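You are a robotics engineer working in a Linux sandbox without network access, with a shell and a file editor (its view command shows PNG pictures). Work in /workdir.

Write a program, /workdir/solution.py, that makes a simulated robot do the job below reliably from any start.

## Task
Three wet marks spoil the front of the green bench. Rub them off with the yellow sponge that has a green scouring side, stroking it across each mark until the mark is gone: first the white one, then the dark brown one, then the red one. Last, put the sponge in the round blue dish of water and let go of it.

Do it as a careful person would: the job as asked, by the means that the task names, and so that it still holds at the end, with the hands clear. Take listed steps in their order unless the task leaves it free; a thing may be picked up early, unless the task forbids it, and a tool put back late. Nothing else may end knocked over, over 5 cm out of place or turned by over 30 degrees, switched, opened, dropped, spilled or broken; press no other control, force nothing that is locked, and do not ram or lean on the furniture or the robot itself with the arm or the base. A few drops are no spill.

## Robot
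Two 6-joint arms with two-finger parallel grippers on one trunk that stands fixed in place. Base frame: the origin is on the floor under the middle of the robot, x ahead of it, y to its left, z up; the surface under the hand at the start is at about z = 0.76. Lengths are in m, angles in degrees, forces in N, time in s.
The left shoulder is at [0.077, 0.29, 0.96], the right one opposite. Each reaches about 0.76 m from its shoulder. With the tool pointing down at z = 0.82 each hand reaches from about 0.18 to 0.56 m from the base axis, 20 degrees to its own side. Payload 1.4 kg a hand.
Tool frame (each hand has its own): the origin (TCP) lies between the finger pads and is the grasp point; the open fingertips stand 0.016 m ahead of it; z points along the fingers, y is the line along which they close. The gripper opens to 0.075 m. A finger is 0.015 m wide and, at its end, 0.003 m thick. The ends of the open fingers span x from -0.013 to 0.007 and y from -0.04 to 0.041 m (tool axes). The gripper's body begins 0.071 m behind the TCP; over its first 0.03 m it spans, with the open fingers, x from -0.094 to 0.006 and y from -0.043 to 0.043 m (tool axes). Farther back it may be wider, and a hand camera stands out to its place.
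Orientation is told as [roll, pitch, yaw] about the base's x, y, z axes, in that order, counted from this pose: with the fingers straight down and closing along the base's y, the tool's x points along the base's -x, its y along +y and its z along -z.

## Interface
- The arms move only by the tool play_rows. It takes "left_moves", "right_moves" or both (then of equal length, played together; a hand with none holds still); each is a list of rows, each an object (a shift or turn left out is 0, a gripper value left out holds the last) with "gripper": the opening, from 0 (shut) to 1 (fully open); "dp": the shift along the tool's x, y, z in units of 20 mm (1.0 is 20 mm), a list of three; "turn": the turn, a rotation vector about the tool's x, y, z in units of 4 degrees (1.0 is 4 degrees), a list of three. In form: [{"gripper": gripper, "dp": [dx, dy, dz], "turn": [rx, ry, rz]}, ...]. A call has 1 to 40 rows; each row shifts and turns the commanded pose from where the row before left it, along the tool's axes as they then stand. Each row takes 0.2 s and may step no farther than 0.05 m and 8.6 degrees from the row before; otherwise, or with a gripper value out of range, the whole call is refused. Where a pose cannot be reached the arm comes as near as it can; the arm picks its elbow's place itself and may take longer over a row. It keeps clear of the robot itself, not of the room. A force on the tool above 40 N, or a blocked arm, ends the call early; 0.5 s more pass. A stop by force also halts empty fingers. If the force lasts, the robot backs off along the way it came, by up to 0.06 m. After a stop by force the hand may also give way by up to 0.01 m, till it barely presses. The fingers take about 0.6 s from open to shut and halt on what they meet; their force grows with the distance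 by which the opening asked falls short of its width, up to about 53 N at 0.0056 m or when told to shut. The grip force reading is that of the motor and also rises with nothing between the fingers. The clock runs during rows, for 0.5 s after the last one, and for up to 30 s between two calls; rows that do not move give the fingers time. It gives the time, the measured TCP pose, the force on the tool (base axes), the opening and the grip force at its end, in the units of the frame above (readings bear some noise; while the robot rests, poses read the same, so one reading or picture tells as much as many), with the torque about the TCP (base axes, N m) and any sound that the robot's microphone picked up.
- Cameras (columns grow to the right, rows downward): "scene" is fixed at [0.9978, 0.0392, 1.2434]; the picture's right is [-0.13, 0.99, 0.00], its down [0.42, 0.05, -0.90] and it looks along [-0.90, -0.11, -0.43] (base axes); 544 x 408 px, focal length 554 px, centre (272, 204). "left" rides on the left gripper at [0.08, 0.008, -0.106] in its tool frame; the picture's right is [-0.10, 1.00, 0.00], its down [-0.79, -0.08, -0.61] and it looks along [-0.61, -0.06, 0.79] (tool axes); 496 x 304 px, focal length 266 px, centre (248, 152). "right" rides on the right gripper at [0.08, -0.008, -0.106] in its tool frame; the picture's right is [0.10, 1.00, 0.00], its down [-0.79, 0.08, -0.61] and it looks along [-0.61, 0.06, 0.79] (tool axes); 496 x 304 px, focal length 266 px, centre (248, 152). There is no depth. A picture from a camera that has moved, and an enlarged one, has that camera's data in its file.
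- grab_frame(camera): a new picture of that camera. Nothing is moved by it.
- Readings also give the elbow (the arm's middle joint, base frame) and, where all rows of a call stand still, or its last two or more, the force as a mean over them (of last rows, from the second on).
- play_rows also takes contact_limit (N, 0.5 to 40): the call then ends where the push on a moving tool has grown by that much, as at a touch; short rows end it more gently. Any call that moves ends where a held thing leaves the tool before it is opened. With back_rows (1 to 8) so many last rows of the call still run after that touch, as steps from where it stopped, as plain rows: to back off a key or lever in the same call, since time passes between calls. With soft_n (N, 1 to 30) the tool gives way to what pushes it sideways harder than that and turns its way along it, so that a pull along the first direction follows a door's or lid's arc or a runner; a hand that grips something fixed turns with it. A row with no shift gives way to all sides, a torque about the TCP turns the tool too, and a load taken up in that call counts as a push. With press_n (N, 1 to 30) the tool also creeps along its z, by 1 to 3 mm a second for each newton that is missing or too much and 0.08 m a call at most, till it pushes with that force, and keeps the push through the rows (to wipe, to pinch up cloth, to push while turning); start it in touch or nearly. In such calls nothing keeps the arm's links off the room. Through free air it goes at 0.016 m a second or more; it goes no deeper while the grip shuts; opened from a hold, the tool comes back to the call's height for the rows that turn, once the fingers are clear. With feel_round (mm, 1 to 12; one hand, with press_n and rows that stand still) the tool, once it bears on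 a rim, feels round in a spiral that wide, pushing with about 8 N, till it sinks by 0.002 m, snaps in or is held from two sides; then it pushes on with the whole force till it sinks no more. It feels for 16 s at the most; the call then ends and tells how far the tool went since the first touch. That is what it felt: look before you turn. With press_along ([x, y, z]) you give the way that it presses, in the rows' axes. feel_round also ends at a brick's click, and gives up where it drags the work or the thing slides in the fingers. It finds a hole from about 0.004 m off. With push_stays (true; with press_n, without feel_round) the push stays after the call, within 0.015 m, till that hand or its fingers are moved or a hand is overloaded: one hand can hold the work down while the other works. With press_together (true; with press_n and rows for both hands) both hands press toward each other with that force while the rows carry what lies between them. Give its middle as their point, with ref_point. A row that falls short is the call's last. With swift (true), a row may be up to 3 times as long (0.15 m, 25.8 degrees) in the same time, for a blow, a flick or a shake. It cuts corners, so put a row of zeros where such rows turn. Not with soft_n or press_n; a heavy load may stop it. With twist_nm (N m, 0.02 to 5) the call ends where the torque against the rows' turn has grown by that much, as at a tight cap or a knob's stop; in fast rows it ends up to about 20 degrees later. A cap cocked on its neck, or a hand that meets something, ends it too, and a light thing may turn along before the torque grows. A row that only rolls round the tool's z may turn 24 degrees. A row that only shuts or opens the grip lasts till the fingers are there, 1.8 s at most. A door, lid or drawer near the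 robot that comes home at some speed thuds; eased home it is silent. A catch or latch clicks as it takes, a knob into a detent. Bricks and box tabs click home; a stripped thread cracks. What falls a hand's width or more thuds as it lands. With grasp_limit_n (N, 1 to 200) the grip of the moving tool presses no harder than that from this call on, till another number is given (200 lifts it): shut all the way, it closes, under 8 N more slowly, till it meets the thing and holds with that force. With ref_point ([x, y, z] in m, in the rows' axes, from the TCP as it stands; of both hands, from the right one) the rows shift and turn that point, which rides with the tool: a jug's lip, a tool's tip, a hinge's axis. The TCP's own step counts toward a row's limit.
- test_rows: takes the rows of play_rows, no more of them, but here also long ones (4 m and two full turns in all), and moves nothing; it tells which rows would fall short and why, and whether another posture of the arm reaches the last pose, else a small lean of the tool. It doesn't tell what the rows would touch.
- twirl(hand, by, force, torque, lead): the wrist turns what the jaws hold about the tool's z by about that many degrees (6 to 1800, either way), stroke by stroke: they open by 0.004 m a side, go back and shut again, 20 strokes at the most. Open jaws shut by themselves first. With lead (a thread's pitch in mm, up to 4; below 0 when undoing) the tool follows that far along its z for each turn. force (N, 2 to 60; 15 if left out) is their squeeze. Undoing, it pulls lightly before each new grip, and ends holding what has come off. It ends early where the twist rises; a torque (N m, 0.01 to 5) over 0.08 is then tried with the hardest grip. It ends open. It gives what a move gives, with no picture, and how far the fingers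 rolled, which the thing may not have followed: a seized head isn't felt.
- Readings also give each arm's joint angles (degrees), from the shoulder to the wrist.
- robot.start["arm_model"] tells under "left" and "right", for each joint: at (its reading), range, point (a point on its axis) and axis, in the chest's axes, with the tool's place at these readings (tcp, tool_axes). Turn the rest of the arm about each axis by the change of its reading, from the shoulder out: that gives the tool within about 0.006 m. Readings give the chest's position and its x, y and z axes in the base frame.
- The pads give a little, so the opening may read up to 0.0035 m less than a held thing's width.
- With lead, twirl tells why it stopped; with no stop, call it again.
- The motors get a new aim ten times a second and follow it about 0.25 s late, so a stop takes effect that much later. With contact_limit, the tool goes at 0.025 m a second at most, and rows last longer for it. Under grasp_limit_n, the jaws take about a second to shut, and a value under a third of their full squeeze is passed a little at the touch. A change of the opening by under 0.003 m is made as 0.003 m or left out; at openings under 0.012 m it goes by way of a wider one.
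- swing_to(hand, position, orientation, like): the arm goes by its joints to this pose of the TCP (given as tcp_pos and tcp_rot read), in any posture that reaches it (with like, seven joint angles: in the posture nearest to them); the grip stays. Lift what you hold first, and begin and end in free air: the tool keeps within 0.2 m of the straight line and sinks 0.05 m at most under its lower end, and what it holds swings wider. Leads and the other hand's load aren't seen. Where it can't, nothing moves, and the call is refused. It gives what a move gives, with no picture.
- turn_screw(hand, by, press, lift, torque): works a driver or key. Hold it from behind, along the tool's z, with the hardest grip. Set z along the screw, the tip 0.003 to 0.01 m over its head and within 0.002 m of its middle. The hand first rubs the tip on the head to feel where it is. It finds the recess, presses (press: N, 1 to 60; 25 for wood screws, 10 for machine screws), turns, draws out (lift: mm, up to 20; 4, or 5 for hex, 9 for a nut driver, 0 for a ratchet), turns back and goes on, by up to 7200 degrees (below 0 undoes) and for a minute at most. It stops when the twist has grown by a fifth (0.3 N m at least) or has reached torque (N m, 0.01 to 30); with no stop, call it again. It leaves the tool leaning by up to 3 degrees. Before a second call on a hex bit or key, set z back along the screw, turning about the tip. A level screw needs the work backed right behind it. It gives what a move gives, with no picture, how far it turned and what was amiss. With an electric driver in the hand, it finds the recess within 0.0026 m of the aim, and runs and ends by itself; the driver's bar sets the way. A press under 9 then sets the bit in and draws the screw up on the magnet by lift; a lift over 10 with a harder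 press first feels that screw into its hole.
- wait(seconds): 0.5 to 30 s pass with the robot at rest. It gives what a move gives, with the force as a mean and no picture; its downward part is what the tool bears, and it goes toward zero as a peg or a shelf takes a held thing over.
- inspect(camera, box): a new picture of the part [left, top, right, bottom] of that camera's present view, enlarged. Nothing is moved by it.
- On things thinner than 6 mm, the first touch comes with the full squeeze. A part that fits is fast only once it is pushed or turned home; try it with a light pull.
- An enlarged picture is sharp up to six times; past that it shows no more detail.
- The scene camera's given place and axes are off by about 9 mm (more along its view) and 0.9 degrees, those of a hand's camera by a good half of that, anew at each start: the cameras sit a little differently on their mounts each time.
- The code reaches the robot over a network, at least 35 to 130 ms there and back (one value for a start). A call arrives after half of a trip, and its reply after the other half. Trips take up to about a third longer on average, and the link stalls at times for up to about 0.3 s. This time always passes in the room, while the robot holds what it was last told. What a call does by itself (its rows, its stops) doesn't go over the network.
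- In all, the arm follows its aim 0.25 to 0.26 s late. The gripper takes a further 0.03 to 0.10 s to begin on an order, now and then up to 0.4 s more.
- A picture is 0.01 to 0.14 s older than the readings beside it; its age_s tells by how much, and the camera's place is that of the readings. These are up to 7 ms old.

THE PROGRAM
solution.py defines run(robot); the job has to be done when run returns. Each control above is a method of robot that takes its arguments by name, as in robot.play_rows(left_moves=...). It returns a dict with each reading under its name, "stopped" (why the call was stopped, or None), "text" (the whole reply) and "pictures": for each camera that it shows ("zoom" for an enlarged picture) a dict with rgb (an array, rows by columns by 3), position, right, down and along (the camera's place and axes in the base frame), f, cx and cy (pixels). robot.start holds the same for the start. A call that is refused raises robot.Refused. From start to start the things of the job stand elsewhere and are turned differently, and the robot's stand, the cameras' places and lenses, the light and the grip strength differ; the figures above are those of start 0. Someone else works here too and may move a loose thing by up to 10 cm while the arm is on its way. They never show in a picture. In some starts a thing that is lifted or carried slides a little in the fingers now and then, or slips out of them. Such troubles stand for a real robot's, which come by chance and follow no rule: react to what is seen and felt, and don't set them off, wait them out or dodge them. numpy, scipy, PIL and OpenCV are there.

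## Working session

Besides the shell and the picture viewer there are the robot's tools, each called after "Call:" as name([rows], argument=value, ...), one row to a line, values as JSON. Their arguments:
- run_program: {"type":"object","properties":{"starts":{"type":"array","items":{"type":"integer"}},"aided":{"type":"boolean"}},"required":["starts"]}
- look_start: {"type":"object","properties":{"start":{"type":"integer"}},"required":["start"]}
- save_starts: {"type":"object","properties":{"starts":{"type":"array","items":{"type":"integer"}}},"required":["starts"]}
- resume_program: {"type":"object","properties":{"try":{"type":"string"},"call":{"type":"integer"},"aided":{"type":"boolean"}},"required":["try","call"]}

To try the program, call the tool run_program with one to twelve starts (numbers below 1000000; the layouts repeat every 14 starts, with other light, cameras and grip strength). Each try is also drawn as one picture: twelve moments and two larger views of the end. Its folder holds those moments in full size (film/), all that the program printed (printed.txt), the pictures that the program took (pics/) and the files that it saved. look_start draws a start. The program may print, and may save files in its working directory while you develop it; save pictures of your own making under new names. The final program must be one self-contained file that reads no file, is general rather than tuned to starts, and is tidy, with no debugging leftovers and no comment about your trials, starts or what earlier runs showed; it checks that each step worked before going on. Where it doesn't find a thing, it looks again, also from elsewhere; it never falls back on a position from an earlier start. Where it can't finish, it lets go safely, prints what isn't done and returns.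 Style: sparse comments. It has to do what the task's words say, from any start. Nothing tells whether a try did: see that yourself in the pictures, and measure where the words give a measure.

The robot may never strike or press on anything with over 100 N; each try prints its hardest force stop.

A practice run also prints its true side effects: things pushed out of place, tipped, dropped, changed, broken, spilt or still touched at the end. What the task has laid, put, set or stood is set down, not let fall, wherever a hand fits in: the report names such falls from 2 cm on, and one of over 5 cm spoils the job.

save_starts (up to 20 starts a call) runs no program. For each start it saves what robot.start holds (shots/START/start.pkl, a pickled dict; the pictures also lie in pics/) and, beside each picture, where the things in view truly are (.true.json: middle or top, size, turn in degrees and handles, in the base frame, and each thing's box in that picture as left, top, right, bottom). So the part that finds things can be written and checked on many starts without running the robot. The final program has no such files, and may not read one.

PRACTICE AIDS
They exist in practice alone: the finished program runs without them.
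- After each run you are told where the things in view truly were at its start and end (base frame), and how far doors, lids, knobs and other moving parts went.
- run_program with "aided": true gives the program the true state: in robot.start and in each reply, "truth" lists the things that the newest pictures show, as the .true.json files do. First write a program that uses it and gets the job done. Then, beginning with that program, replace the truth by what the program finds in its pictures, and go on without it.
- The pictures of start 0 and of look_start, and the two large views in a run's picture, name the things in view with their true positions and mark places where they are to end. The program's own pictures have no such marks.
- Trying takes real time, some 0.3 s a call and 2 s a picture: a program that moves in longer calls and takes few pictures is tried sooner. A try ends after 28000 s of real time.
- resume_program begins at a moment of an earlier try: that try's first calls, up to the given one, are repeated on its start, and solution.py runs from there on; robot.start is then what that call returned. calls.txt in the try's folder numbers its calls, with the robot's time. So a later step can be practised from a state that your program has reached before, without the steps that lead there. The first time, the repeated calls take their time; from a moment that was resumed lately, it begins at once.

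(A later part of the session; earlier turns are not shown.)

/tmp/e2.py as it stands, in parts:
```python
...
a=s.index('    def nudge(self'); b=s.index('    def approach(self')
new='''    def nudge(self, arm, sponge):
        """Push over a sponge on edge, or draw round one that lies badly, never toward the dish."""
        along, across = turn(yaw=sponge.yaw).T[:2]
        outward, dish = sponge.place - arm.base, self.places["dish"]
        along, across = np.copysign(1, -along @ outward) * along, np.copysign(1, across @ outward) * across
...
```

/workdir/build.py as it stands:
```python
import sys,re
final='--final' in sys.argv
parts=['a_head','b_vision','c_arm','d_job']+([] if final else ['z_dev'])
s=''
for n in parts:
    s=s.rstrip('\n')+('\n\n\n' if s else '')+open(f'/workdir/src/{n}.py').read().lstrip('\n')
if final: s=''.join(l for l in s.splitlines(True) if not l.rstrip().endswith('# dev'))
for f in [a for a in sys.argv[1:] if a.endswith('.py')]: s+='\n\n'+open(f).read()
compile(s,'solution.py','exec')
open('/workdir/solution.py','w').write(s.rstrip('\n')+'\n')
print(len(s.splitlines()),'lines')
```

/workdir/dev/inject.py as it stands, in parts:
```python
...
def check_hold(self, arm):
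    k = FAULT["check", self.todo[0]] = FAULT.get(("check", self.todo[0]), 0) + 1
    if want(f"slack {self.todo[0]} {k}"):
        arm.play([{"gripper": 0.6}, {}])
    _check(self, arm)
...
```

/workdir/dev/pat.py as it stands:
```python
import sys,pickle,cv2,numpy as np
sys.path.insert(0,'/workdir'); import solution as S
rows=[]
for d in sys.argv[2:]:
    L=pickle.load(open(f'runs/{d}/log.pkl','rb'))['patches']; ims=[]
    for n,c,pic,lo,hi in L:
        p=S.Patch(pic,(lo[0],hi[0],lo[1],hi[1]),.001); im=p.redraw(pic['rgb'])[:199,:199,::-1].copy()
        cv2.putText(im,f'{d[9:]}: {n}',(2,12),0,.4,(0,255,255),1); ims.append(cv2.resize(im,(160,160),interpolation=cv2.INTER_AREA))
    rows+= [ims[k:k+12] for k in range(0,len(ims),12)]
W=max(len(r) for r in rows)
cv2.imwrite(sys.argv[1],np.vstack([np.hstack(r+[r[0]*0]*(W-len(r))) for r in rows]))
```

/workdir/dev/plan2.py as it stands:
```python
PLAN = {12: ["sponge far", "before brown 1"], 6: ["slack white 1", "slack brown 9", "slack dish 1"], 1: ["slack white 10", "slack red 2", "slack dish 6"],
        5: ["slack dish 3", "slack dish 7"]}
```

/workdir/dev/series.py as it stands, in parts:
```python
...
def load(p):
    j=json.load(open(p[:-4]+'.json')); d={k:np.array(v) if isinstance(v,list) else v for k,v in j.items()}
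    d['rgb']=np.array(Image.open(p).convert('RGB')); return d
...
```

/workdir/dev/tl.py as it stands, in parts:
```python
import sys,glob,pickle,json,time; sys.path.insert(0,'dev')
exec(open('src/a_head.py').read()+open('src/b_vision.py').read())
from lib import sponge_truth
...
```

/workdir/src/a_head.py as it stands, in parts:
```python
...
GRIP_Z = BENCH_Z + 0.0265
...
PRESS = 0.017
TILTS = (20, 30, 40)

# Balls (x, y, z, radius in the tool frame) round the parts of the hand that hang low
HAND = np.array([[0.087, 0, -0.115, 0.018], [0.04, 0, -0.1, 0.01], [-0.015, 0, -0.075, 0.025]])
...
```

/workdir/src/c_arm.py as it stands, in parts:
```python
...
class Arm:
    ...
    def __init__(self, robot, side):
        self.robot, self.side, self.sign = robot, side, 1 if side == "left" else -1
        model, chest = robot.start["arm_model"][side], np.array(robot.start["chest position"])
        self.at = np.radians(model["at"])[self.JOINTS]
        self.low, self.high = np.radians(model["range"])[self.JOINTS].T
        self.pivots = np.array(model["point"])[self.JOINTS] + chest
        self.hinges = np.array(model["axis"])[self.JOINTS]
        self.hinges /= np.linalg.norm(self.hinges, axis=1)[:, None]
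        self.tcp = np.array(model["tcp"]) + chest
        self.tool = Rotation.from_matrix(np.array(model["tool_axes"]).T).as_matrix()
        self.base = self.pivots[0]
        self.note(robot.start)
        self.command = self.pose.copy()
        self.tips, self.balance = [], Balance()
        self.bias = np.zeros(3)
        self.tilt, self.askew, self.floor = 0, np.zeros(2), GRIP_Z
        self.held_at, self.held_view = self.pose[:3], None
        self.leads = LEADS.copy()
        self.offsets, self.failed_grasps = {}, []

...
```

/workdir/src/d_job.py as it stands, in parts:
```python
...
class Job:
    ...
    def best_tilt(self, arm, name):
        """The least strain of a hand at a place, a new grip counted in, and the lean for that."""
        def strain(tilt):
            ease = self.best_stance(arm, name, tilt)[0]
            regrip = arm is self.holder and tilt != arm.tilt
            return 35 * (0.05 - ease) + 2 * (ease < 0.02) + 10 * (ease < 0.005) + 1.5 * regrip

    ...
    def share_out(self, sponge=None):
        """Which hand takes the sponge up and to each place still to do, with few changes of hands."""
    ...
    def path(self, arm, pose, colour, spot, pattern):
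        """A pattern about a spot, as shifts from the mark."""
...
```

```bash
cd /workdir; cp -r src dev/old/src_v3b; python - <<'E'
import re
p='src/c_arm.py'; s=open(p).read()
s=s.replace("self.tilt, self.askew, self.floor = 0, np.zeros(2), GRIP_Z","self.tilt, self.askew, self.floor = 0, np.array([0, SAG]), GRIP_Z")
open(p,'w').write(s)
p='src/a_head.py'; s=open(p).read()
s=s.replace("TILTS = (20, 30, 40)\n","TILTS = (20, 30, 40)\nSAG = 2.5\n")
open(p,'w').write(s)
p='src/d_job.py'; s=open(p).read()
s=s.replace("return 35 * (0.05 - ease) + 2 * (ease < 0.02) + 10 * (ease < 0.005) + 1.5 * regrip","return 35 * (0.05 - ease) + 2 * (ease < 0.02) + 300 * max(0, 0.01 - ease) + 1.5 * regrip")
open(p,'w').write(s)
E
sed -i 's/"gripper": 0.6}, {}\]/"gripper": 0.76}, {}]/' dev/inject.py
python build.py --final; python dev/margins.py
cat > dev/shares.py <<'E'
import sys,re,glob,pickle,numpy as np
sys.path.insert(0,'/workdir')
import solution as S
from numpy import array
class R:
    Refused=Exception
class Sp: pass
for lay in range(14):
    logs=[p for p in sorted(glob.glob('runs/0[34]*_start*/log.txt')) if int(re.search(r'start(\d+)',p).group(1))%14==lay]
    P=[];Y=[]
    for p in logs:
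        t=open(p).read()
        m=re.search(r'survey (\{.*\})',t)
        y=re.search(r'pick \w+ flat \[.*?\] (\S+)',t)
        if m and y:
            d=eval(m.group(1))
            if len(d)==5: P.append(d); Y.append(float(y.group(1)))
    places={k:np.median([d[k] for d in P],0) for k in P[0]}
    R.start=pickle.load(open(f'shots/{lay}/start.pkl','rb'))
    job=S.Job(R); job.places=places
    sp=Sp(); sp.place=places['sponge']; sp.yaw=Y[0]
    h=job.share_out(sp)
    print(lay,[(n,a.side[0],)+((round(job.best_tilt(a,n)[0],1),job.best_tilt(a,n)[1]) if n!='sponge' else ()) for n,a in h.items()])
E
python dev/shares.py
```

```text
1344 lines
 0 n=5  | w   50/  50/  50   -5/  35/  50 | b  -40/   0/  45   35/  36/  27 | r   49/  50/  50   44/  41/  44 | d    0/  40/  50   50/  50/  50
 1 n=8  | w   50/  50/  50  -45/   0/  40 | b  -20/  20/  50   -5/  36/  45 | r   50/  50/  50   50/  50/  50 | d   10/  50/  50   50/  50/  50
 2 n=3  | w   50/  50/  50  -10/  30/  50 | b   -5/  35/  50  -55/ -10/  30 | r   50/  50/  50   50/  50/  50 | d -110/-110/ -95   30/  50/  50
 3 n=7  | w   50/  50/  50  -70/ -30/  10 | b   15/  50/  50  -20/  25/  50 | r   50/  50/  50   35/  50/  50 | d  -50/  -5/  35   50/  50/  50
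 4 n=2  | w  -25/  15/  50  -80/ -35/   5 | b -110/ -70/ -25  -55/ -10/  30 | r   35/  50/  50   30/  50/  50 | d -110/-110/-100   50/  50/  50
 5 n=6  | w   45/  50/  50  -60/ -20/  25 | b  -35/   5/  45  -20/  20/  45 | r   50/  50/  50   45/  50/  50 | d  -85/ -45/   0   50/  50/  50
 6 n=8  | w   35/  50/  50  -70/ -25/  15 | b  -50/  -5/  35  -25/  15/  50 | r   50/  50/  50   40/  50/  50 | d -105/ -65/ -25   50/  50/  50
 7 n=6  | w   25/  50/  50  -65/ -25/  20 | b  -50/  -5/  35  -20/  25/  30 | r   50/  50/  50   45/  48/  50 | d   15/  50/  50   50/  50/  50
 8 n=3  | w  -40/   5/  45  -85/ -45/  -5 | b -110/ -85/ -45  -65/ -20/  20 | r   25/  50/  50   25/  50/  50 | d -110/-110/-110   50/  50/  50
 9 n=3  | w   40/  50/  50 -110/ -65/ -25 | b  -35/  10/  50  -60/ -15/  25 | r   50/  50/  50    0/  40/  50 | d  -55/ -15/  25   50/  50/  50
10 n=1  | w  -25/  15/  50  -85/ -45/  -5 | b -110/ -70/ -30  -65/ -20/  20 | r   35/  50/  50   25/  50/  50 | d -110/-110/ -85   50/  50/  50
11 n=4  | w   30/  50/  50  -70/ -25/  15 | b  -50/ -10/  35  -30/  15/  50 | r   50/  50/  50   40/  50/  50 | d -110/ -95/ -55   50/  50/  50
12 n=4  | w   20/  50/  50 -110/ -85/ -45 | b  -55/ -10/  30  -85/ -40/   0 | r   50/  50/  50  -25/  20/  50 | d -105/ -65/ -25   50/  50/  50
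13 n=3  | w   50/  50/  50  -30/  15/  50 | b   -5/  40/  50   15/  36/  50 | r   50/  50/  50   50/  50/  50 | d    5/  50/  50   50/  50/  50
0 [('sponge', 'l'), ('white', 'l', 0.0, 20), ('brown', 'l', 0.2, 40), ('red', 'l', 0.0, 30), ('dish', 'l', 0.0, 40)]
1 [('sponge', 'l'), ('white', 'l', 0.0, 20), ('brown', 'l', 0.0, 40), ('red', 'l', 0.0, 20), ('dish', 'l', 0.0, 30)]
2 [('sponge', 'l'), ('white', 'l', 0.0, 20), ('brown', 'l', 0.0, 40), ('red', 'l', 0.0, 20), ('dish', 'r', 0.0, 30)]
3 [('sponge', 'l'), ('white', 'l', 0.0, 20), ('brown', 'l', 0.0, 30), ('red', 'l', 0.0, 20), ('dish', 'l', 0.5, 40)]
4 [('sponge', 'l'), ('white', 'l', 0.0, 40), ('brown', 'r', 0.7, 40), ('red', 'r', 0.0, 30), ('dish', 'r', 0.0, 20)]
5 [('sponge', 'l'), ('white', 'l', 0.0, 30), ('brown', 'l', 0.2, 40), ('red', 'l', 0.0, 20), ('dish', 'r', 0.0, 20)]
6 [('sponge', 'l'), ('white', 'l', 0.0, 30), ('brown', 'r', 0.0, 40), ('red', 'r', 0.0, 30), ('dish', 'r', 0.0, 20)]
7 [('sponge', 'l'), ('white', 'l', 0.0, 30), ('brown', 'l', 0.5, 40), ('red', 'l', 0.0, 20), ('dish', 'l', 0.0, 30)]
8 [('sponge', 'l'), ('white', 'l', 0.2, 40), ('brown', 'r', 1.1, 40), ('red', 'r', 0.0, 30), ('dish', 'r', 0.0, 20)]
9 [('sponge', 'l'), ('white', 'l', 0.0, 30), ('brown', 'l', 0.0, 40), ('red', 'l', 0.0, 20), ('dish', 'r', 0.0, 20)]
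10 [('sponge', 'l'), ('white', 'l', 0.0, 40), ('brown', 'r', 1.1, 40), ('red', 'r', 0.0, 30), ('dish', 'r', 0.0, 20)]
11 [('sponge', 'l'), ('white', 'l', 0.0, 30), ('brown', 'r', 0.0, 40), ('red', 'r', 0.0, 30), ('dish', 'r', 0.0, 20)]
12 [('sponge', 'l'), ('white', 'l', 0.0, 30), ('brown', 'l', 0.7, 40), ('red', 'l', 0.0, 20), ('dish', 'r', 0.0, 20)]
13 [('sponge', 'l'), ('white', 'l', 0.0, 20), ('brown', 'l', 0.0, 40), ('red', 'l', 0.0, 20), ('dish', 'l', 0.0, 30)]
```

```bash
cd /workdir; python build.py dev/plan2.py dev/inject.py
```

```text
1502 lines
```

Call:
run_program(starts=[286,281,285,292], aided=true)

```text
start 286: the program ran to its end; ended at 426 s after 364 calls; force stops 0; side effects: none; picture: runs/049_start286/film.png
truly, at the start (base frame, m): sponge middle [0.486, 0.213, 0.776]; blue water dish middle [0.457, -0.235, 0.787], turned 154.0 degrees
truly, at the end (base frame, m): sponge middle [0.463, -0.225, 0.78]; blue water dish middle [0.465, -0.233, 0.787], turned 154.0 degrees
inject slack white 1
setback: the hand does not feel the sponge
inject slack brown 9
setback: the hand does not feel the sponge
inject slack dish 1
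setback: the hand does not feel the sponge
done

start 281: the program ran to its end; ended at 386 s after 323 calls; force stops 3, the hardest at 40 N; side effects: none; picture: runs/049_start281/film.png
truly, at the start (base frame, m): sponge middle [0.448, 0.219, 0.776]; blue water dish middle [0.351, -0.161, 0.787], turned 25.0 degrees; steel strip middle [0.636, 0.296, 0.761], turned 57.0 degrees
truly, at the end (base frame, m): sponge middle [0.365, -0.164, 0.78]; blue water dish middle [0.354, -0.165, 0.787], turned 26.0 degrees
inject slack white 10
setback: the hand does not feel the sponge
inject slack red 2
setback: the hand does not feel the sponge
inject slack dish 6
done

start 285: the program ran to its end; ended at 458 s after 385 calls; force stops 0; side effects: none; picture: runs/049_start285/film.png
truly, at the start (base frame, m): sponge middle [0.511, 0.193, 0.776]; blue water dish middle [0.465, -0.211, 0.787], turned 89.0 degrees
truly, at the end (base frame, m): sponge middle [0.471, -0.209, 0.78]; blue water dish middle [0.467, -0.211, 0.787], turned 89.0 degrees
inject slack dish 3
inject slack dish 7
setback: the hand does not feel the sponge
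done

start 292: the program ran to its end; ended at 480 s after 402 calls; force stops 0; side effects: none; picture: runs/049_start292/film.png
truly, at the start (base frame, m): sponge middle [0.538, 0.239, 0.776]; blue water dish middle [0.516, -0.199, 0.787], turned 127.0 degrees
truly, at the end (base frame, m): sponge middle [0.511, -0.196, 0.78]; blue water dish middle [0.516, -0.199, 0.787], turned 127.0 degrees
inject sponge far
setback: the sponge has moved
inject before brown 1
setback: the hand does not feel the sponge
done
```

```bash
cd /workdir; for r in 049_start281 049_start286 049_start285; do echo == $r; grep -h -E -A4 "INJECT" runs/$r/log.txt | cut -c1-260; grep -h -B3 -A3 STOP runs/$r/log.txt | cut -c1-300; done; python dev/pat.py /tmp/p.png 049_start286 049_start281 049_start285 049_start292
```

```text
== 049_start281
[50 49.9] INJECT slack white 10
[51 51.9] held fit [0.5624 0.1228 0.7755] [0.5528 0.1297 0.7755] 0.84
[51 51.9] miss [-0.0116  0.0024 -0.0155]
[53 56.4] stroke 2 [ 0.0039 -0.0009  0.0196] [ 0.4    -0.3    -0.5465] [-0.028  0.    -0.003  0.     7.     0.   ] 3.6 [4.0, -3.0, 1.3] True
[54 58.9] stroke 0 [-0.0037 -0.0021  0.0164] [-0.7     1.4     0.0535] [-0.004  0.     0.005  0.     2.     0.   ] 3.1 [-8.0, 3.0, 5.8] True
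--
[201 238.2] INJECT slack red 2
[203 239.4] held fit [0.4404 0.0635 0.8037] [0.4482 0.0727 0.8037] 0.61
[203 239.4] miss [ 0.0003  0.012  -0.0437]
[205 240.7] held fit [0.4462 0.0701 0.8045] [0.4482 0.0727 0.8045] 0.64
[205 240.7] miss [-0.0001  0.0033 -0.0445]
--
[287 340.2] INJECT slack dish 6
[288 341.5] lowering 0.8086 0.006100000000000105 0.005 0.8025 [0.5, 0.3, 2.9]
[289 342.6] lowering 0.8053 0.010800000000000143 0.005 0.8025 [-1.9, 3.6, 5.3]
[290 343.6] DISH MOVED [0.352, -0.163, 0.787] [0.355, -0.167, 0.787]
[290 343.6] lowering 0.8046 0.018100000000000116 0.005 0.8025 [-2.3, 4.1, 6.7]
[91 99.0] held fit [0.543  0.1195 0.7755] [0.5358 0.1168 0.7755] 0.6
[91 99.0] miss [-0.0054 -0.0054 -0.0155]
[93 103.9] stroke 2 [0.0016 0.0046 0.0213] [ 0.5    -0.2     0.1535] [-0.0324  0.0045 -0.003   0.98    7.63    0.    ] 3.8 [4.9, -2.7, 1.6] True
[94 106.7] STOP left stopped in row 10 (left hand): the force on the tool passed its limit at 40 N (the readings are from after the stop); the commanded pose is now the measured one [] [  0.4269   0.1143   0.7719  -8.92   -35.07   -24.5535] [  0.4828   0.0902   0.7962  -9.3    -36.1    -22.5   ] 0.0
[94 106.7] stroke 0 [-0.0295  0.0057  0.0213] [0.6    6.6    2.0535] [0.0043 0.0038 0.005  1.82   0.     0.    ] 3.9 [3.1, -1.1, 2.5] False
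[95 108.8] stroke 2 [0.0051 0.0028 0.0205] [ 1.1    -1.1     0.1535] [-0.0335  0.0012 -0.003   0.63    7.77    0.    ] 2.9 [5.4, -1.3, 3.2] True
[97 112.3] STOP left stopped in row 9 (left hand): the force on the tool passed its limit at 40 N (the readings are from after the stop); the commanded pose is now the measured one [] [  0.4245   0.1119   0.7879  -9.27   -34.93   -24.5535] [  0.4909   0.0848   0.7974  -9.     -41.1    -23.9   ] 0.05
[97 112.3] stroke 0 [-0.0119  0.0042  0.0225] [0.9    1.6    0.6535] [0.0043 0.0038 0.013  1.82   0.     0.    ] 3.3 [3.1, -0.1, 1.8] False
[100 115.5] remains [] 81 False
[101 115.5] path white clipped by [-0.0014  0.0009] spare 0.05 left 40.0
--
[136 161.0] lowering 0.7942 0.010299999999999976 0.005 0.7945 [-7.5, 3.0, 12.7]
[138 162.0] lost left [  0.4264   0.1428   0.7927  -9.7    -44.8    -22.5   ] err [ 0.0026 -0.0012  0.0168] 0.0552 2.5 sponge [0.433, 0.151, 0.776] zs [0.789 0.763 0.764 0.788] rel [ 0.003   0.0101 -0.0167] dish-sponge [-0.082 -0.312]
[138 162.0] TROUBLE the hand does not feel the sponge
[139 163.4] STOP left stopped in row 1 (left hand): the force on the tool passed its limit at 40 N (the readings are from after the stop); the commanded pose is now the measured one [] [  0.4238   0.144    0.7759 -10.     -43.5    -22.1635] [  0.4314   0.1399   0.7979 -11.2    -46.3    -21.7   ] 0.0
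[142 166.3] share [('brown', 'left', 0.0, 0.0), ('red', 'left', 0.0, 0.0), ('dish', 'left', 0.0, 0.0)]
[143 166.3] overlap 0.84 10.0 0.0317
[147 171.8] path brown clipped by [ 0.0013 -0.0009] spare 0.05 left 40.0
--
[291 343.6] touch left [  0.3473  -0.1855   0.8046 -10.     -45.4    -57.9   ] err [ 0.0067 -0.0094  0.0181] 0.0575 3.2 sponge [0.366, -0.167, 0.78] zs [0.793 0.767 0.767 0.782] rel [-0.0057  0.0257 -0.0246] dish-sponge [-0.011  0.   ]
[297 349.1] release left [  0.3457  -0.1833   0.8081 -10.1    -44.5    -57.9   ] err [ 0.0051 -0.0072 -0.0034] 0.0575 3.0 sponge [0.365, -0.165, 0.78] zs [0.767 0.793 0.781 0.767] rel [-0.0052  0.0261 -0.0281] dish-sponge [-0.011 -0.001]
[302 354.4] left behind 0.059062522
[305 361.4] STOP right None ['right hand out of reach, approached as far as the arm can: row 2 (row 2: joint 4 at its end (1 is at the shoulder); short by 0.007 m and 0.0 degrees)'] [  0.2548  -0.3348   1.0415   0.     -21.8828  59.3493] [  0.2521  -0.3402   1.0411  -0.4    -21.      59.5   ] 0.075 
[305 361.4] EXTRA {'right hand out of reach, approached as far as the arm can': 'row 2 (row 2: joint 4 at its end (1 is at the shoulder); short by 0.007 m and 0.0 degrees)'}
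[307 361.4] in dish 0.35344228094575797 None
[308 365.2] END [] 2 550
[314 375.3] STOP left None ['left hand out of reach, approached as far as the arm can: row 5 (row 5: joint 4 at its end (1 is at the shoulder); short by 0.004 m and 3.0 degrees)'] [  0.2856   0.0748   1.05     0.     -10.298  -54.1623] [  0.3198   0.089    1.037   -0.4     -8.3    -26.2   ] 0.0745 0
[314 375.3] EXTRA {'left hand out of reach, approached as far as the arm can': 'row 5 (row 5: joint 4 at its end (1 is at the shoulder); short by 0.004 m and 3.0 degrees)'}
== 049_start286
[30 30.4] INJECT slack white 1
[32 33.0] lost left [  0.4837   0.2118   0.8244  -0.4    -25.5    -69.7   ] err [-0.0037  0.0008 -0.0086] 0.0572 1.7 sponge [0.483, 0.211, 0.809] zs [0.818 0.799 0.799 0.819] rel [ 0.0005 -0.0009 -0.0154] dish-sponge [-0.026 -0.446]
[32 33.0] TROUBLE the hand does not feel the sponge
[35 35.9] share [('white', 'left', 0.0, 3.23), ('brown', 'right', 0.0, 2.38), ('red', 'right', 0.0, 0.0), ('dish', 'right', 0.0, 18.3)]
[36 35.9] overlap 0.77 8.0 0.031
--
[148 174.1] INJECT slack brown 9
[150 175.3] held fit [ 0.6128 -0.0162  0.8133] [ 0.6046 -0.0121  0.8133] 0.82
[150 175.3] miss [-0.007   0.0058 -0.0533]
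[153 177.0] held fit [ 0.6006 -0.0114  0.8021] [ 0.6046 -0.0121  0.8021] 0.82
[153 177.0] miss [ 0.0038 -0.0016 -0.0421]
--
[299 358.3] INJECT slack dish 1
[305 363.1] held fit [ 0.4727 -0.2536  0.8538] [ 0.4704 -0.2461  0.8538] 0.85
[305 363.1] miss [-0.001   0.0078 -0.0398]
[307 364.3] held fit [ 0.4713 -0.25    0.8527] [ 0.4704 -0.2461  0.8527] 0.84
[307 364.3] miss [-0.0003  0.004  -0.0387]
[23 24.5] servo 4 0 [ 0.0429 -0.0014 -0.0026]
[25 26.1] refit [0.4869 0.2109 0.7734] [  1.0309   4.1416 -70.4381] 0.97 0.45 0.41 True
[25 26.1] servo 4 1 [ 0.0031  0.0006 -0.0019]
[26 27.6] STOP left stopped in row 2 (left hand): the held thing left the tool; the commanded pose is now the measured one [] [  0.4873   0.2115   0.7829   0.5997 -25.3294 -70.2338] [  0.4874   0.211    0.788    0.8    -25.9    -70.3   ] 0.0284 11.4
[28 28.8] gripped left [  0.4869   0.2116   0.7895   0.7    -26.     -70.2   ] err [-0.0005  0.0006  0.0015] 0.0284 10.3 sponge [0.486, 0.211, 0.778] zs [0.765 0.766 0.766 0.767] rel [ 0.0003 -0.0011 -0.0115] dish-sponge [-0.029 -0.446]
[30 30.4] INJECT slack white 1
[32 33.0] lost left [  0.4837   0.2118   0.8244  -0.4    -25.5    -69.7   ] err [-0.0037  0.0008 -0.0086] 0.0572 1.7 sponge [0.483, 0.211, 0.809] zs [0.818 0.799 0.799 0.819] rel [ 0.0005 -0.0009 -0.0154] dish-sponge [-0.026 -0.446]
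--
[134 157.8] servo 4 0 [ 0.036  -0.0016 -0.0031]
[136 159.4] refit [ 0.4358 -0.0472  0.7738] [-0.2444  2.4304 -5.023 ] 0.83 0.44 4.8 True
[136 159.4] servo 4 1 [ 0.003  -0.0012 -0.0003]
[137 161.2] STOP right stopped in row 2 (right hand): the held thing left the tool; the commanded pose is now the measured one [] [  0.4352  -0.043    0.7871   0.2286 -36.3265  -4.8506] [  0.4371  -0.0439   0.7887   0.1    -36.8     -4.7   ] 0.0299 9.4
[139 162.4] gripped right [  0.4371  -0.0439   0.7887   0.1    -36.8     -4.7   ] err [0. 0. 0.] 0.0299 9.5 sponge [0.44, -0.041, 0.777] zs [0.765 0.766 0.767 0.765] rel [ 0.0027  0.0031 -0.0117] dish-sponge [ 0.017 -0.194]
[146 169.6] path brown clipped by [0.0016 0.0004] spare 0.045 right 40.0
[148 174.1] INJECT slack brown 9
--
[153 177.0] miss [ 0.0038 -0.0016 -0.0421]
[156 179.1] lost right [  0.5974  -0.0122   0.8145   0.5    -37.4     12.8   ] err [ 0.0036 -0.0005  0.0087] 0.0572 2.2 sponge [0.602, -0.01, 0.803] zs [0.791 0.79  0.814 0.789] rel [ 0.005   0.0011 -0.0115] dish-sponge [-0.145 -0.225]
[156 179.1] TROUBLE the hand does not feel the sponge
[157 181.0] STOP right stopped in row 2 (right hand): the held thing left the tool; the commanded pose is now the measured one [] [  0.5938  -0.0117   0.8058   0.12   -36.78    13.0645] [  0.5947  -0.0132   0.8077   0.1    -37.      13.    ] 0.0299 8.4
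[161 186.4] share [('brown', 'right', 0.18, 0.7), ('red', 'right', 0.0, 0.0), ('dish', 'right', 0.0, 15.12)]
[162 186.4] overlap 0.71 8.1 0.0299
[167 193.9] path brown clipped by [0.0016 0.0004] spare 0.045 right 40.0
--
[342 396.7] left behind 0.096101485
[348 402.3] in dish 0.40474554532545465 None
[349 405.9] END [] 3 541
[355 415.1] STOP left None ['left hand out of reach, approached as far as the arm can: row 5 (row 5: joint 4 at its end (1 is at the shoulder); short by 0.009 m and 6.0 degrees)'] [  0.3009   0.0968   1.05     0.     -10.298  -54.1623] [  0.332    0.1142   1.0403  -0.1     -5.8    -28.4   ] 0.0745 0
[355 415.1] EXTRA {'left hand out of reach, approached as far as the arm can': 'row 5 (row 5: joint 4 at its end (1 is at the shoulder); short by 0.009 m and 6.0 degrees)'}
== 049_start285
[296 362.9] INJECT slack dish 3
[297 364.1] lowering 0.792 0.005299999999999971 0.006599999999999939 0.7872 [-1.1, 1.0, 0.7]
[298 365.2] lowering 0.7871 0.008399999999999963 0.005299999999999971 0.7872 [-0.7, 1.5, 1.8]
[299 366.2] lowering 0.7839 0.01319999999999999 0.005299999999999971 0.7872 [-2.5, 3.1, 4.9]
[300 366.2] touch left [  0.4434  -0.0029   0.7839  -5.6    -38.3      0.4   ] err [-0.0005  0.0031  0.0132] 0.0571 3.2 sponge [0.445, -0.003, 0.776] zs [0.788 0.763 0.764 0.789] rel [ 0.0016 -0.0001 -0.0079] dish-sponge [ 0.02  -0.208]
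--
[330 398.4] INJECT slack dish 7
[332 400.5] lost right [  0.4377  -0.006    0.8241  -0.9    -16.8     -7.8   ] err [-0.0033 -0.0011 -0.0082] 0.0556 2.2 sponge [0.439, -0.006, 0.799] zs [0.811 0.787 0.787 0.81 ] rel [ 0.0013  0.0002 -0.0251] dish-sponge [ 0.026 -0.205]
[332 400.5] TROUBLE the hand does not feel the sponge
[333 401.7] STOP right stopped in row 2 (right hand): the held thing left the tool; the commanded pose is now the measured one [] [  0.441   -0.0049   0.8323  -0.0517 -17.6211  -7.8861] [  0.4378  -0.006    0.8241  -0.8    -16.9     -7.8   ] 0.0279 5.6
[336 403.9] share [('dish', 'right', 0.0, 8.43)]
[330 398.4] INJECT slack dish 7
[332 400.5] lost right [  0.4377  -0.006    0.8241  -0.9    -16.8     -7.8   ] err [-0.0033 -0.0011 -0.0082] 0.0556 2.2 sponge [0.439, -0.006, 0.799] zs [0.811 0.787 0.787 0.81 ] rel [ 0.0013  0.0002 -0.0251] dish-sponge [ 0.026 -0.205]
[332 400.5] TROUBLE the hand does not feel the sponge
[333 401.7] STOP right stopped in row 2 (right hand): the held thing left the tool; the commanded pose is now the measured one [] [  0.441   -0.0049   0.8323  -0.0517 -17.6211  -7.8861] [  0.4378  -0.006    0.8241  -0.8    -16.9     -7.8   ] 0.0279 5.6
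[336 403.9] share [('dish', 'right', 0.0, 8.43)]
[337 403.9] overlap 0.64 5.4 0.0298
[344 410.9] held fit [ 0.4588 -0.1831  0.8533] [ 0.4606 -0.1881  0.8533] 0.74
--
[363 428.7] left behind 0.19239618
[369 434.5] in dish 0.3558270746926727 None
[370 438.4] END [] 1 601
[376 447.7] STOP left None ['left hand out of reach, approached as far as the arm can: row 5 (row 5: joint 4 at its end (1 is at the shoulder); short by 0.005 m and 3.0 degrees)'] [  0.3008   0.0941   1.05     0.     -10.298  -54.1623] [  0.3318   0.1189   1.041    0.      -5.8    -26.1   ] 0.075 0.
[376 447.7] EXTRA {'left hand out of reach, approached as far as the arm can': 'row 5 (row 5: joint 4 at its end (1 is at the shoulder); short by 0.005 m and 3.0 degrees)'}
```

View /tmp/p.png

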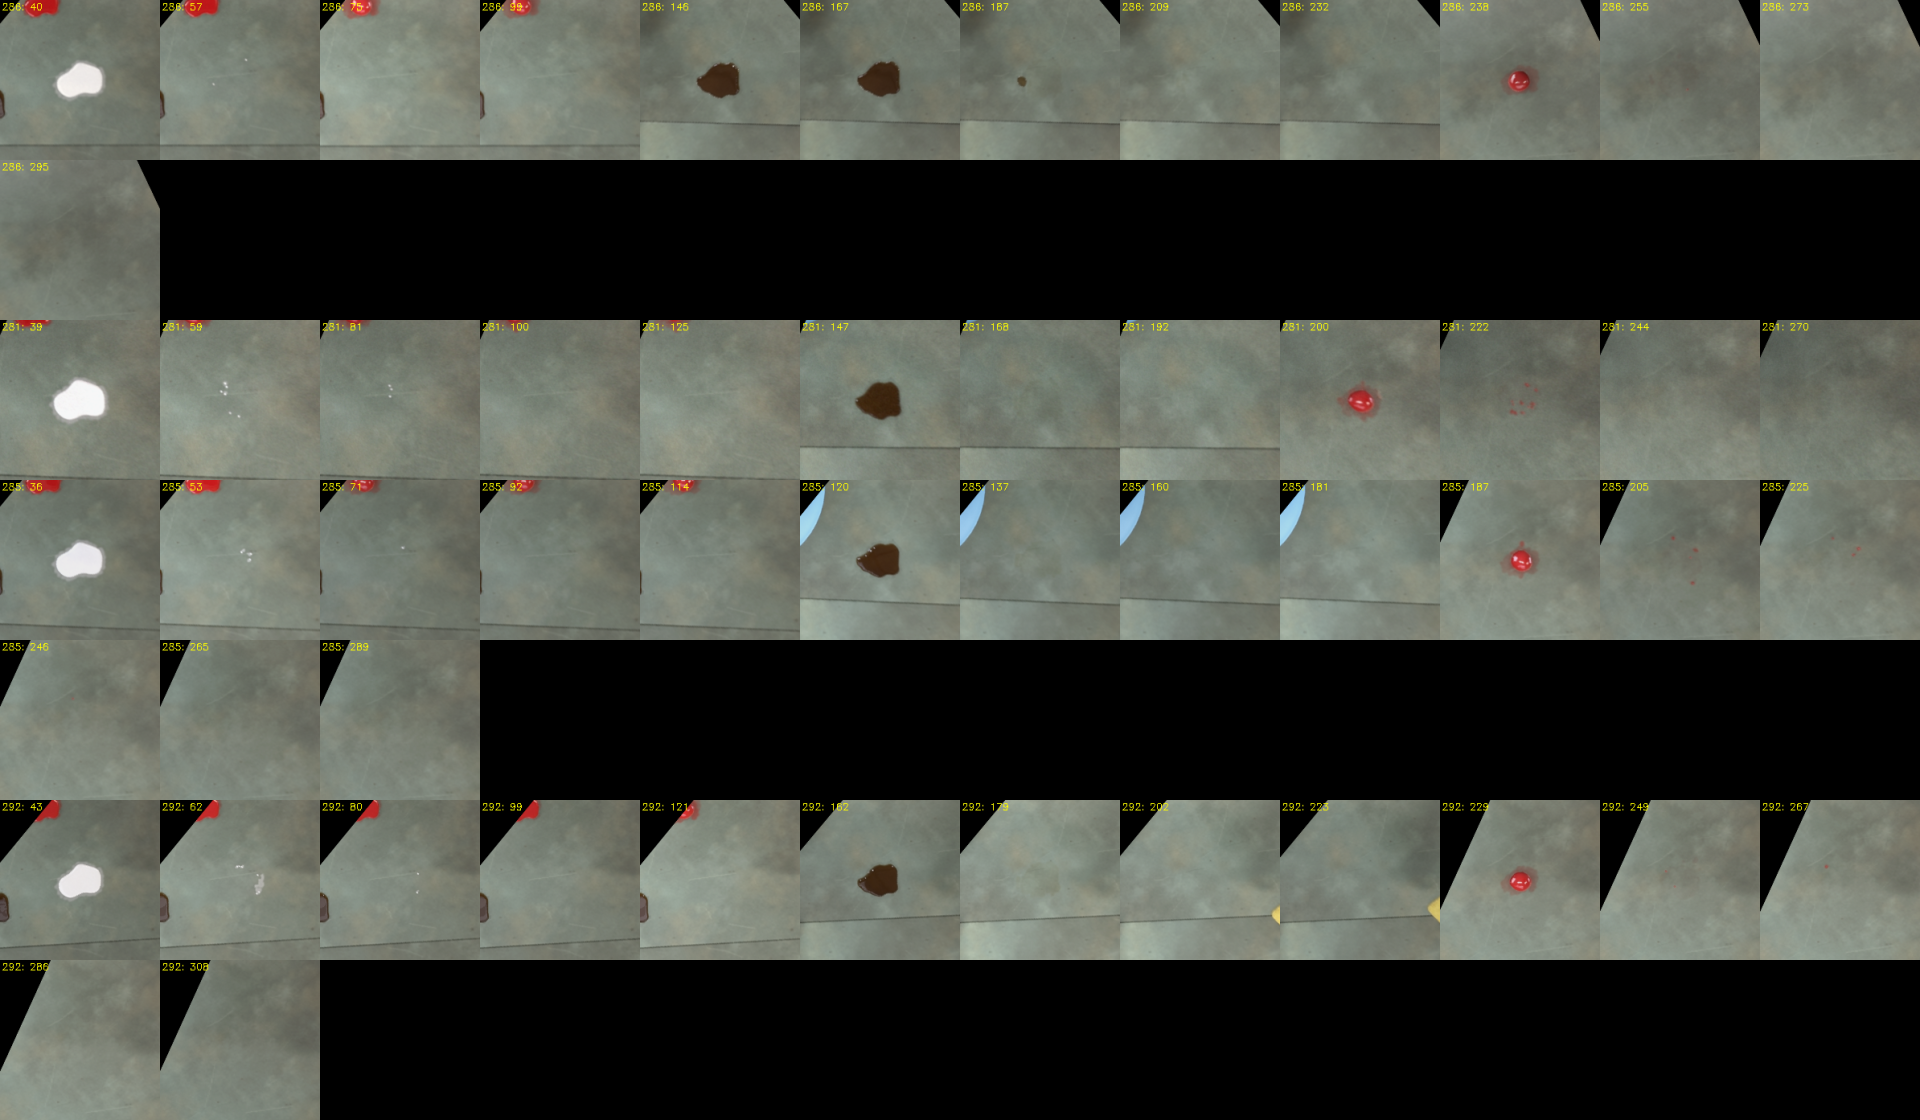

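```bash
cd /workdir; python build.py --final; cp solution.py final_v4.py; grep -n -i -E "dev|truth|open\(|pickle|start [0-9]|TODO|debug" solution.py; awk 'length>110{print FILENAME": "FNR": "length}' solution.py; python -m pyflakes solution.py 2>&1 | head; python - <<'E'
import ast,re
s=open('/workdir/solution.py').read(); t=ast.parse(s)
names=set()
for n in ast.walk(t):
    if isinstance(n,(ast.FunctionDef,ast.ClassDef)): names.add(n.name)
    if isinstance(n,ast.Attribute) and isinstance(n.ctx,ast.Store): names.add(n.attr)
    if isinstance(n,ast.Name) and isinstance(n.ctx,ast.Store): names.add(n.id)
print([n for n in names if len(re.findall(r'\b'+n+r'\b',s))<2])
E
grep -n "#" solution.py; tail -12 solution.py
```

```text
1344 lines
776:        self.todo, self.traces = list(ORDER) + ["dish"], []
789:        while self.todo and self.setbacks < 20:
795:                self.todo.pop(0)
807:        if self.todo[0] != "dish":
808:            self.wipe(self.hand_for_next(), self.todo[0])
945:        names = (["sponge"] if sponge else []) + self.todo
960:        hands, name = self.share_out(), self.todo[0]
964:            self.lay_down(arm, [name for name in self.todo if hands[name] is arm])
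978:        errands = [name for name in self.todo if hands[name] is arm]
1119:        marks = [self.places[name] for name in self.todo[:-1]]
1207:        others = [self.places[name] - self.places[colour] + watch.place for name in self.todo[1:-1]]
1238:            for name in self.todo[1:]:
1343:    undone = job.traces + job.todo
python3.13: No module named pyflakes
['__call__']
29:# Balls (x, y, z, radius in the tool frame) round the parts of the hand that hang low
31:# Camera place and the points it looks at, for the left hand; mirrored for the right
35:# Places of the watching camera: back from, aside of and above what it watches
37:# Stages of the grasp: ahead of and above the sponge's middle
39:# Paths of the sponge, ahead and left of a spot. Its wide end comes down on the spot, since
40:# the pinched middle would push drops aside.
44:# First guess at how far the command must lead the hand in strokes ahead, left, back and right
54:# ---------------------------------------------------------------- geometry
149:# ---------------------------------------------------------------- vision
491:        # What is faint and stays the same when it is rubbed belongs to the bench
564:# ---------------------------------------------------------------- arms
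665:            # The soft sponge can set off the loss alarm while it is still held
686:        # Near full stretch the arm sways unless it goes slowly
770:# ---------------------------------------------------------------- the job
842:    # Finding things
891:    # Choosing hands and poses
970:    # Taking and leaving the sponge
1094:            # The joints' slack is taken up before opening, or a finger would swerve into the sponge
1153:    # Steering the sponge by the other hand's camera
1181:    # Wiping
1270:        # The arm is stiffer near its shoulder, so less depth gives the same push
1288:        # A hand that wedges itself against the bench strokes higher from then on
1298:    # Putting the sponge away
        nearer = min(self.arms, key=lambda arm: apart(arm.pose, self.places["dish"]))
        nearer.park()
        watch, dish = self.watch_dish(self.other(nearer))
        return lies_in_dish(watch.zoom(), dish)


def run(robot):
    job = Job(robot)
    job.do()
    job.leave()
    undone = job.traces + job.todo
    print("not done: " + ", ".join(undone) if undone else "done")
```

Call:
run_program(starts=[4004,4005,4006,4007,4008,4009,4010,4011,4012,4013,4014,4016])

```text
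start 4004: the program ran to its end; ended at 282 s after 246 calls; force stops 0; side effects: none; picture: runs/050_start4004/film.png
truly, at the start (base frame, m): sponge middle [0.444, 0.137, 0.776]; blue water dish middle [0.368, -0.168, 0.787], turned 0.0 degrees; steel strip middle [0.636, 0.246, 0.761], turned 57.0 degrees; steel strip middle [0.645, 0.284, 0.761], turned 49.0 degrees; steel strip middle [0.659, 0.249, 0.761], turned 64.0 degrees
truly, at the end (base frame, m): sponge middle [0.365, -0.168, 0.78]; blue water dish middle [0.368, -0.168, 0.787], turned 0.0 degrees
done

start 4005: the program ran to its end; ended at 362 s after 302 calls; force stops 0; side effects: none; picture: runs/050_start4005/film.png
truly, at the start (base frame, m): sponge middle [0.448, 0.219, 0.776]; blue water dish middle [0.351, -0.161, 0.787], turned 25.0 degrees; steel strip middle [0.636, 0.296, 0.761], turned 57.0 degrees
truly, at the end (base frame, m): sponge middle [0.35, -0.16, 0.78]; blue water dish middle [0.351, -0.161, 0.787], turned 25.0 degrees
done

start 4006: the program ran to its end; ended at 342 s after 293 calls; force stops 0; side effects: none; picture: runs/050_start4006/film.png
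truly, at the start (base frame, m): sponge middle [0.341, 0.137, 0.776]; blue water dish middle [0.585, -0.218, 0.787], turned 24.0 degrees; steel strip middle [0.418, 0.341, 0.761], turned 102.0 degrees; steel strip middle [0.396, 0.374, 0.761], turned 94.0 degrees; steel strip middle [0.431, 0.36, 0.761], turned 109.0 degrees; steel strip middle [0.38, 0.398, 0.761], turned 81.0 degrees; steel strip middle [0.451, 0.386, 0.761], turned 115.0 degrees
truly, at the end (base frame, m): sponge middle [0.581, -0.209, 0.78]; blue water dish middle [0.587, -0.218, 0.787], turned 24.0 degrees; steel strip middle [0.38, 0.398, 0.761], turned 81.0 degrees; steel strip middle [0.418, 0.341, 0.761], turned 102.0 degrees; steel strip middle [0.431, 0.36, 0.761], turned 109.0 degrees; steel strip middle [0.451, 0.386, 0.761], turned 115.0 degrees; steel strip middle [0.433, 0.471, 0.761], turned 56.0 degrees; steel strip middle [0.485, 0.473, 0.761], turned 40.0 degrees; perforated coating rack middle [0.079, 0.693, 1.189], turned -43.0 degrees; steel strip middle [0.502, 0.452, 0.761], turned 39.0 degrees; steel strip middle [0.427, 0.614, 0.78], turned 17.0 degrees; steel strip middle [0.523, 0.391, 0.761], turned 37.0 degrees; steel strip middle [0.535, 0.43, 0.761], turned 23.0 degrees; steel strip middle [0.541, 0.455, 0.761], turned 27.0 degrees; steel strip middle [0.538, 0.514, 0.761], turned -3.0 degrees
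done

start 4007: the program ran to its end; ended at 240 s after 198 calls; force stops 0; side effects: none; picture: runs/050_start4007/film.png
truly, at the start (base frame, m): sponge middle [0.445, 0.256, 0.776]; blue water dish middle [0.395, -0.204, 0.787], turned 124.0 degrees
truly, at the end (base frame, m): sponge middle [0.403, -0.202, 0.78]; blue water dish middle [0.396, -0.205, 0.787], turned 124.0 degrees
done

start 4008: the program ran to its end; ended at 403 s after 319 calls; force stops 0; side effects: none; picture: runs/050_start4008/film.png
truly, at the start (base frame, m): sponge middle [0.566, 0.155, 0.776]; blue water dish middle [0.496, -0.307, 0.787], turned 79.0 degrees
truly, at the end (base frame, m): sponge middle [0.5, -0.302, 0.78]; blue water dish middle [0.503, -0.307, 0.787], turned 79.0 degrees
done

start 4009: the program ran to its end; ended at 391 s after 324 calls; force stops 0; side effects: none; picture: runs/050_start4009/film.png
truly, at the start (base frame, m): sponge middle [0.511, 0.193, 0.776]; blue water dish middle [0.465, -0.211, 0.787], turned 89.0 degrees
truly, at the end (base frame, m): sponge middle [0.471, -0.204, 0.78]; blue water dish middle [0.465, -0.211, 0.787], turned 89.0 degrees
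done

start 4010: the program ran to its end; ended at 439 s after 360 calls; force stops 0; side effects: none; picture: runs/050_start4010/film.png
truly, at the start (base frame, m): sponge middle [0.486, 0.213, 0.776]; blue water dish middle [0.457, -0.235, 0.787], turned 154.0 degrees
truly, at the end (base frame, m): sponge middle [0.462, -0.225, 0.78]; blue water dish middle [0.467, -0.233, 0.787], turned 154.0 degrees
done

start 4011: the program ran to its end; ended at 336 s after 269 calls; force stops 0; side effects: none; picture: runs/050_start4011/film.png
truly, at the start (base frame, m): sponge middle [0.504, 0.185, 0.776]; blue water dish middle [0.391, -0.133, 0.787], turned -170.0 degrees
truly, at the end (base frame, m): sponge middle [0.385, -0.138, 0.78]; blue water dish middle [0.391, -0.133, 0.787], turned -170.0 degrees
done

start 4012: the program ran to its end; ended at 483 s after 389 calls; force stops 0; side effects: none; picture: runs/050_start4012/film.png
truly, at the start (base frame, m): sponge middle [0.56, 0.167, 0.776]; blue water dish middle [0.501, -0.302, 0.787], turned 63.0 degrees
truly, at the end (base frame, m): sponge middle [0.511, -0.297, 0.78]; blue water dish middle [0.507, -0.302, 0.787], turned 63.0 degrees
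done

start 4013: the program ran to its end; ended at 289 s after 234 calls; force stops 0; side effects: none; picture: runs/050_start4013/film.png
truly, at the start (base frame, m): sponge middle [0.503, 0.236, 0.776]; blue water dish middle [0.423, -0.198, 0.787], turned -51.0 degrees
truly, at the end (base frame, m): sponge middle [0.43, -0.196, 0.78]; blue water dish middle [0.424, -0.199, 0.787], turned -51.0 degrees
done

start 4014: the program ran to its end; ended at 432 s after 344 calls; force stops 0; side effects: none; picture: runs/050_start4014/film.png
truly, at the start (base frame, m): sponge middle [0.54, 0.147, 0.776]; blue water dish middle [0.472, -0.302, 0.787], turned -172.0 degrees
truly, at the end (base frame, m): sponge middle [0.473, -0.289, 0.78]; blue water dish middle [0.477, -0.302, 0.787], turned -173.0 degrees
done

start 4016: the program ran to its end; ended at 393 s after 316 calls; force stops 0; side effects: none; picture: runs/050_start4016/film.png
truly, at the start (base frame, m): sponge middle [0.538, 0.239, 0.776]; blue water dish middle [0.516, -0.199, 0.787], turned 127.0 degrees
truly, at the end (base frame, m): sponge middle [0.511, -0.196, 0.78]; blue water dish middle [0.516, -0.199, 0.787], turned 127.0 degrees
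done
```

```bash
cd /workdir; python dev/check.py /tmp/chk1.png 050_start4004 050_start4005 050_start4006 050_start4007; python dev/check.py /tmp/chk2.png 050_start4008 050_start4009 050_start4010 050_start4011; python dev/check.py /tmp/chk3.png 050_start4012 050_start4013 050_start4014 050_start4016
```

```text
(no output)
```

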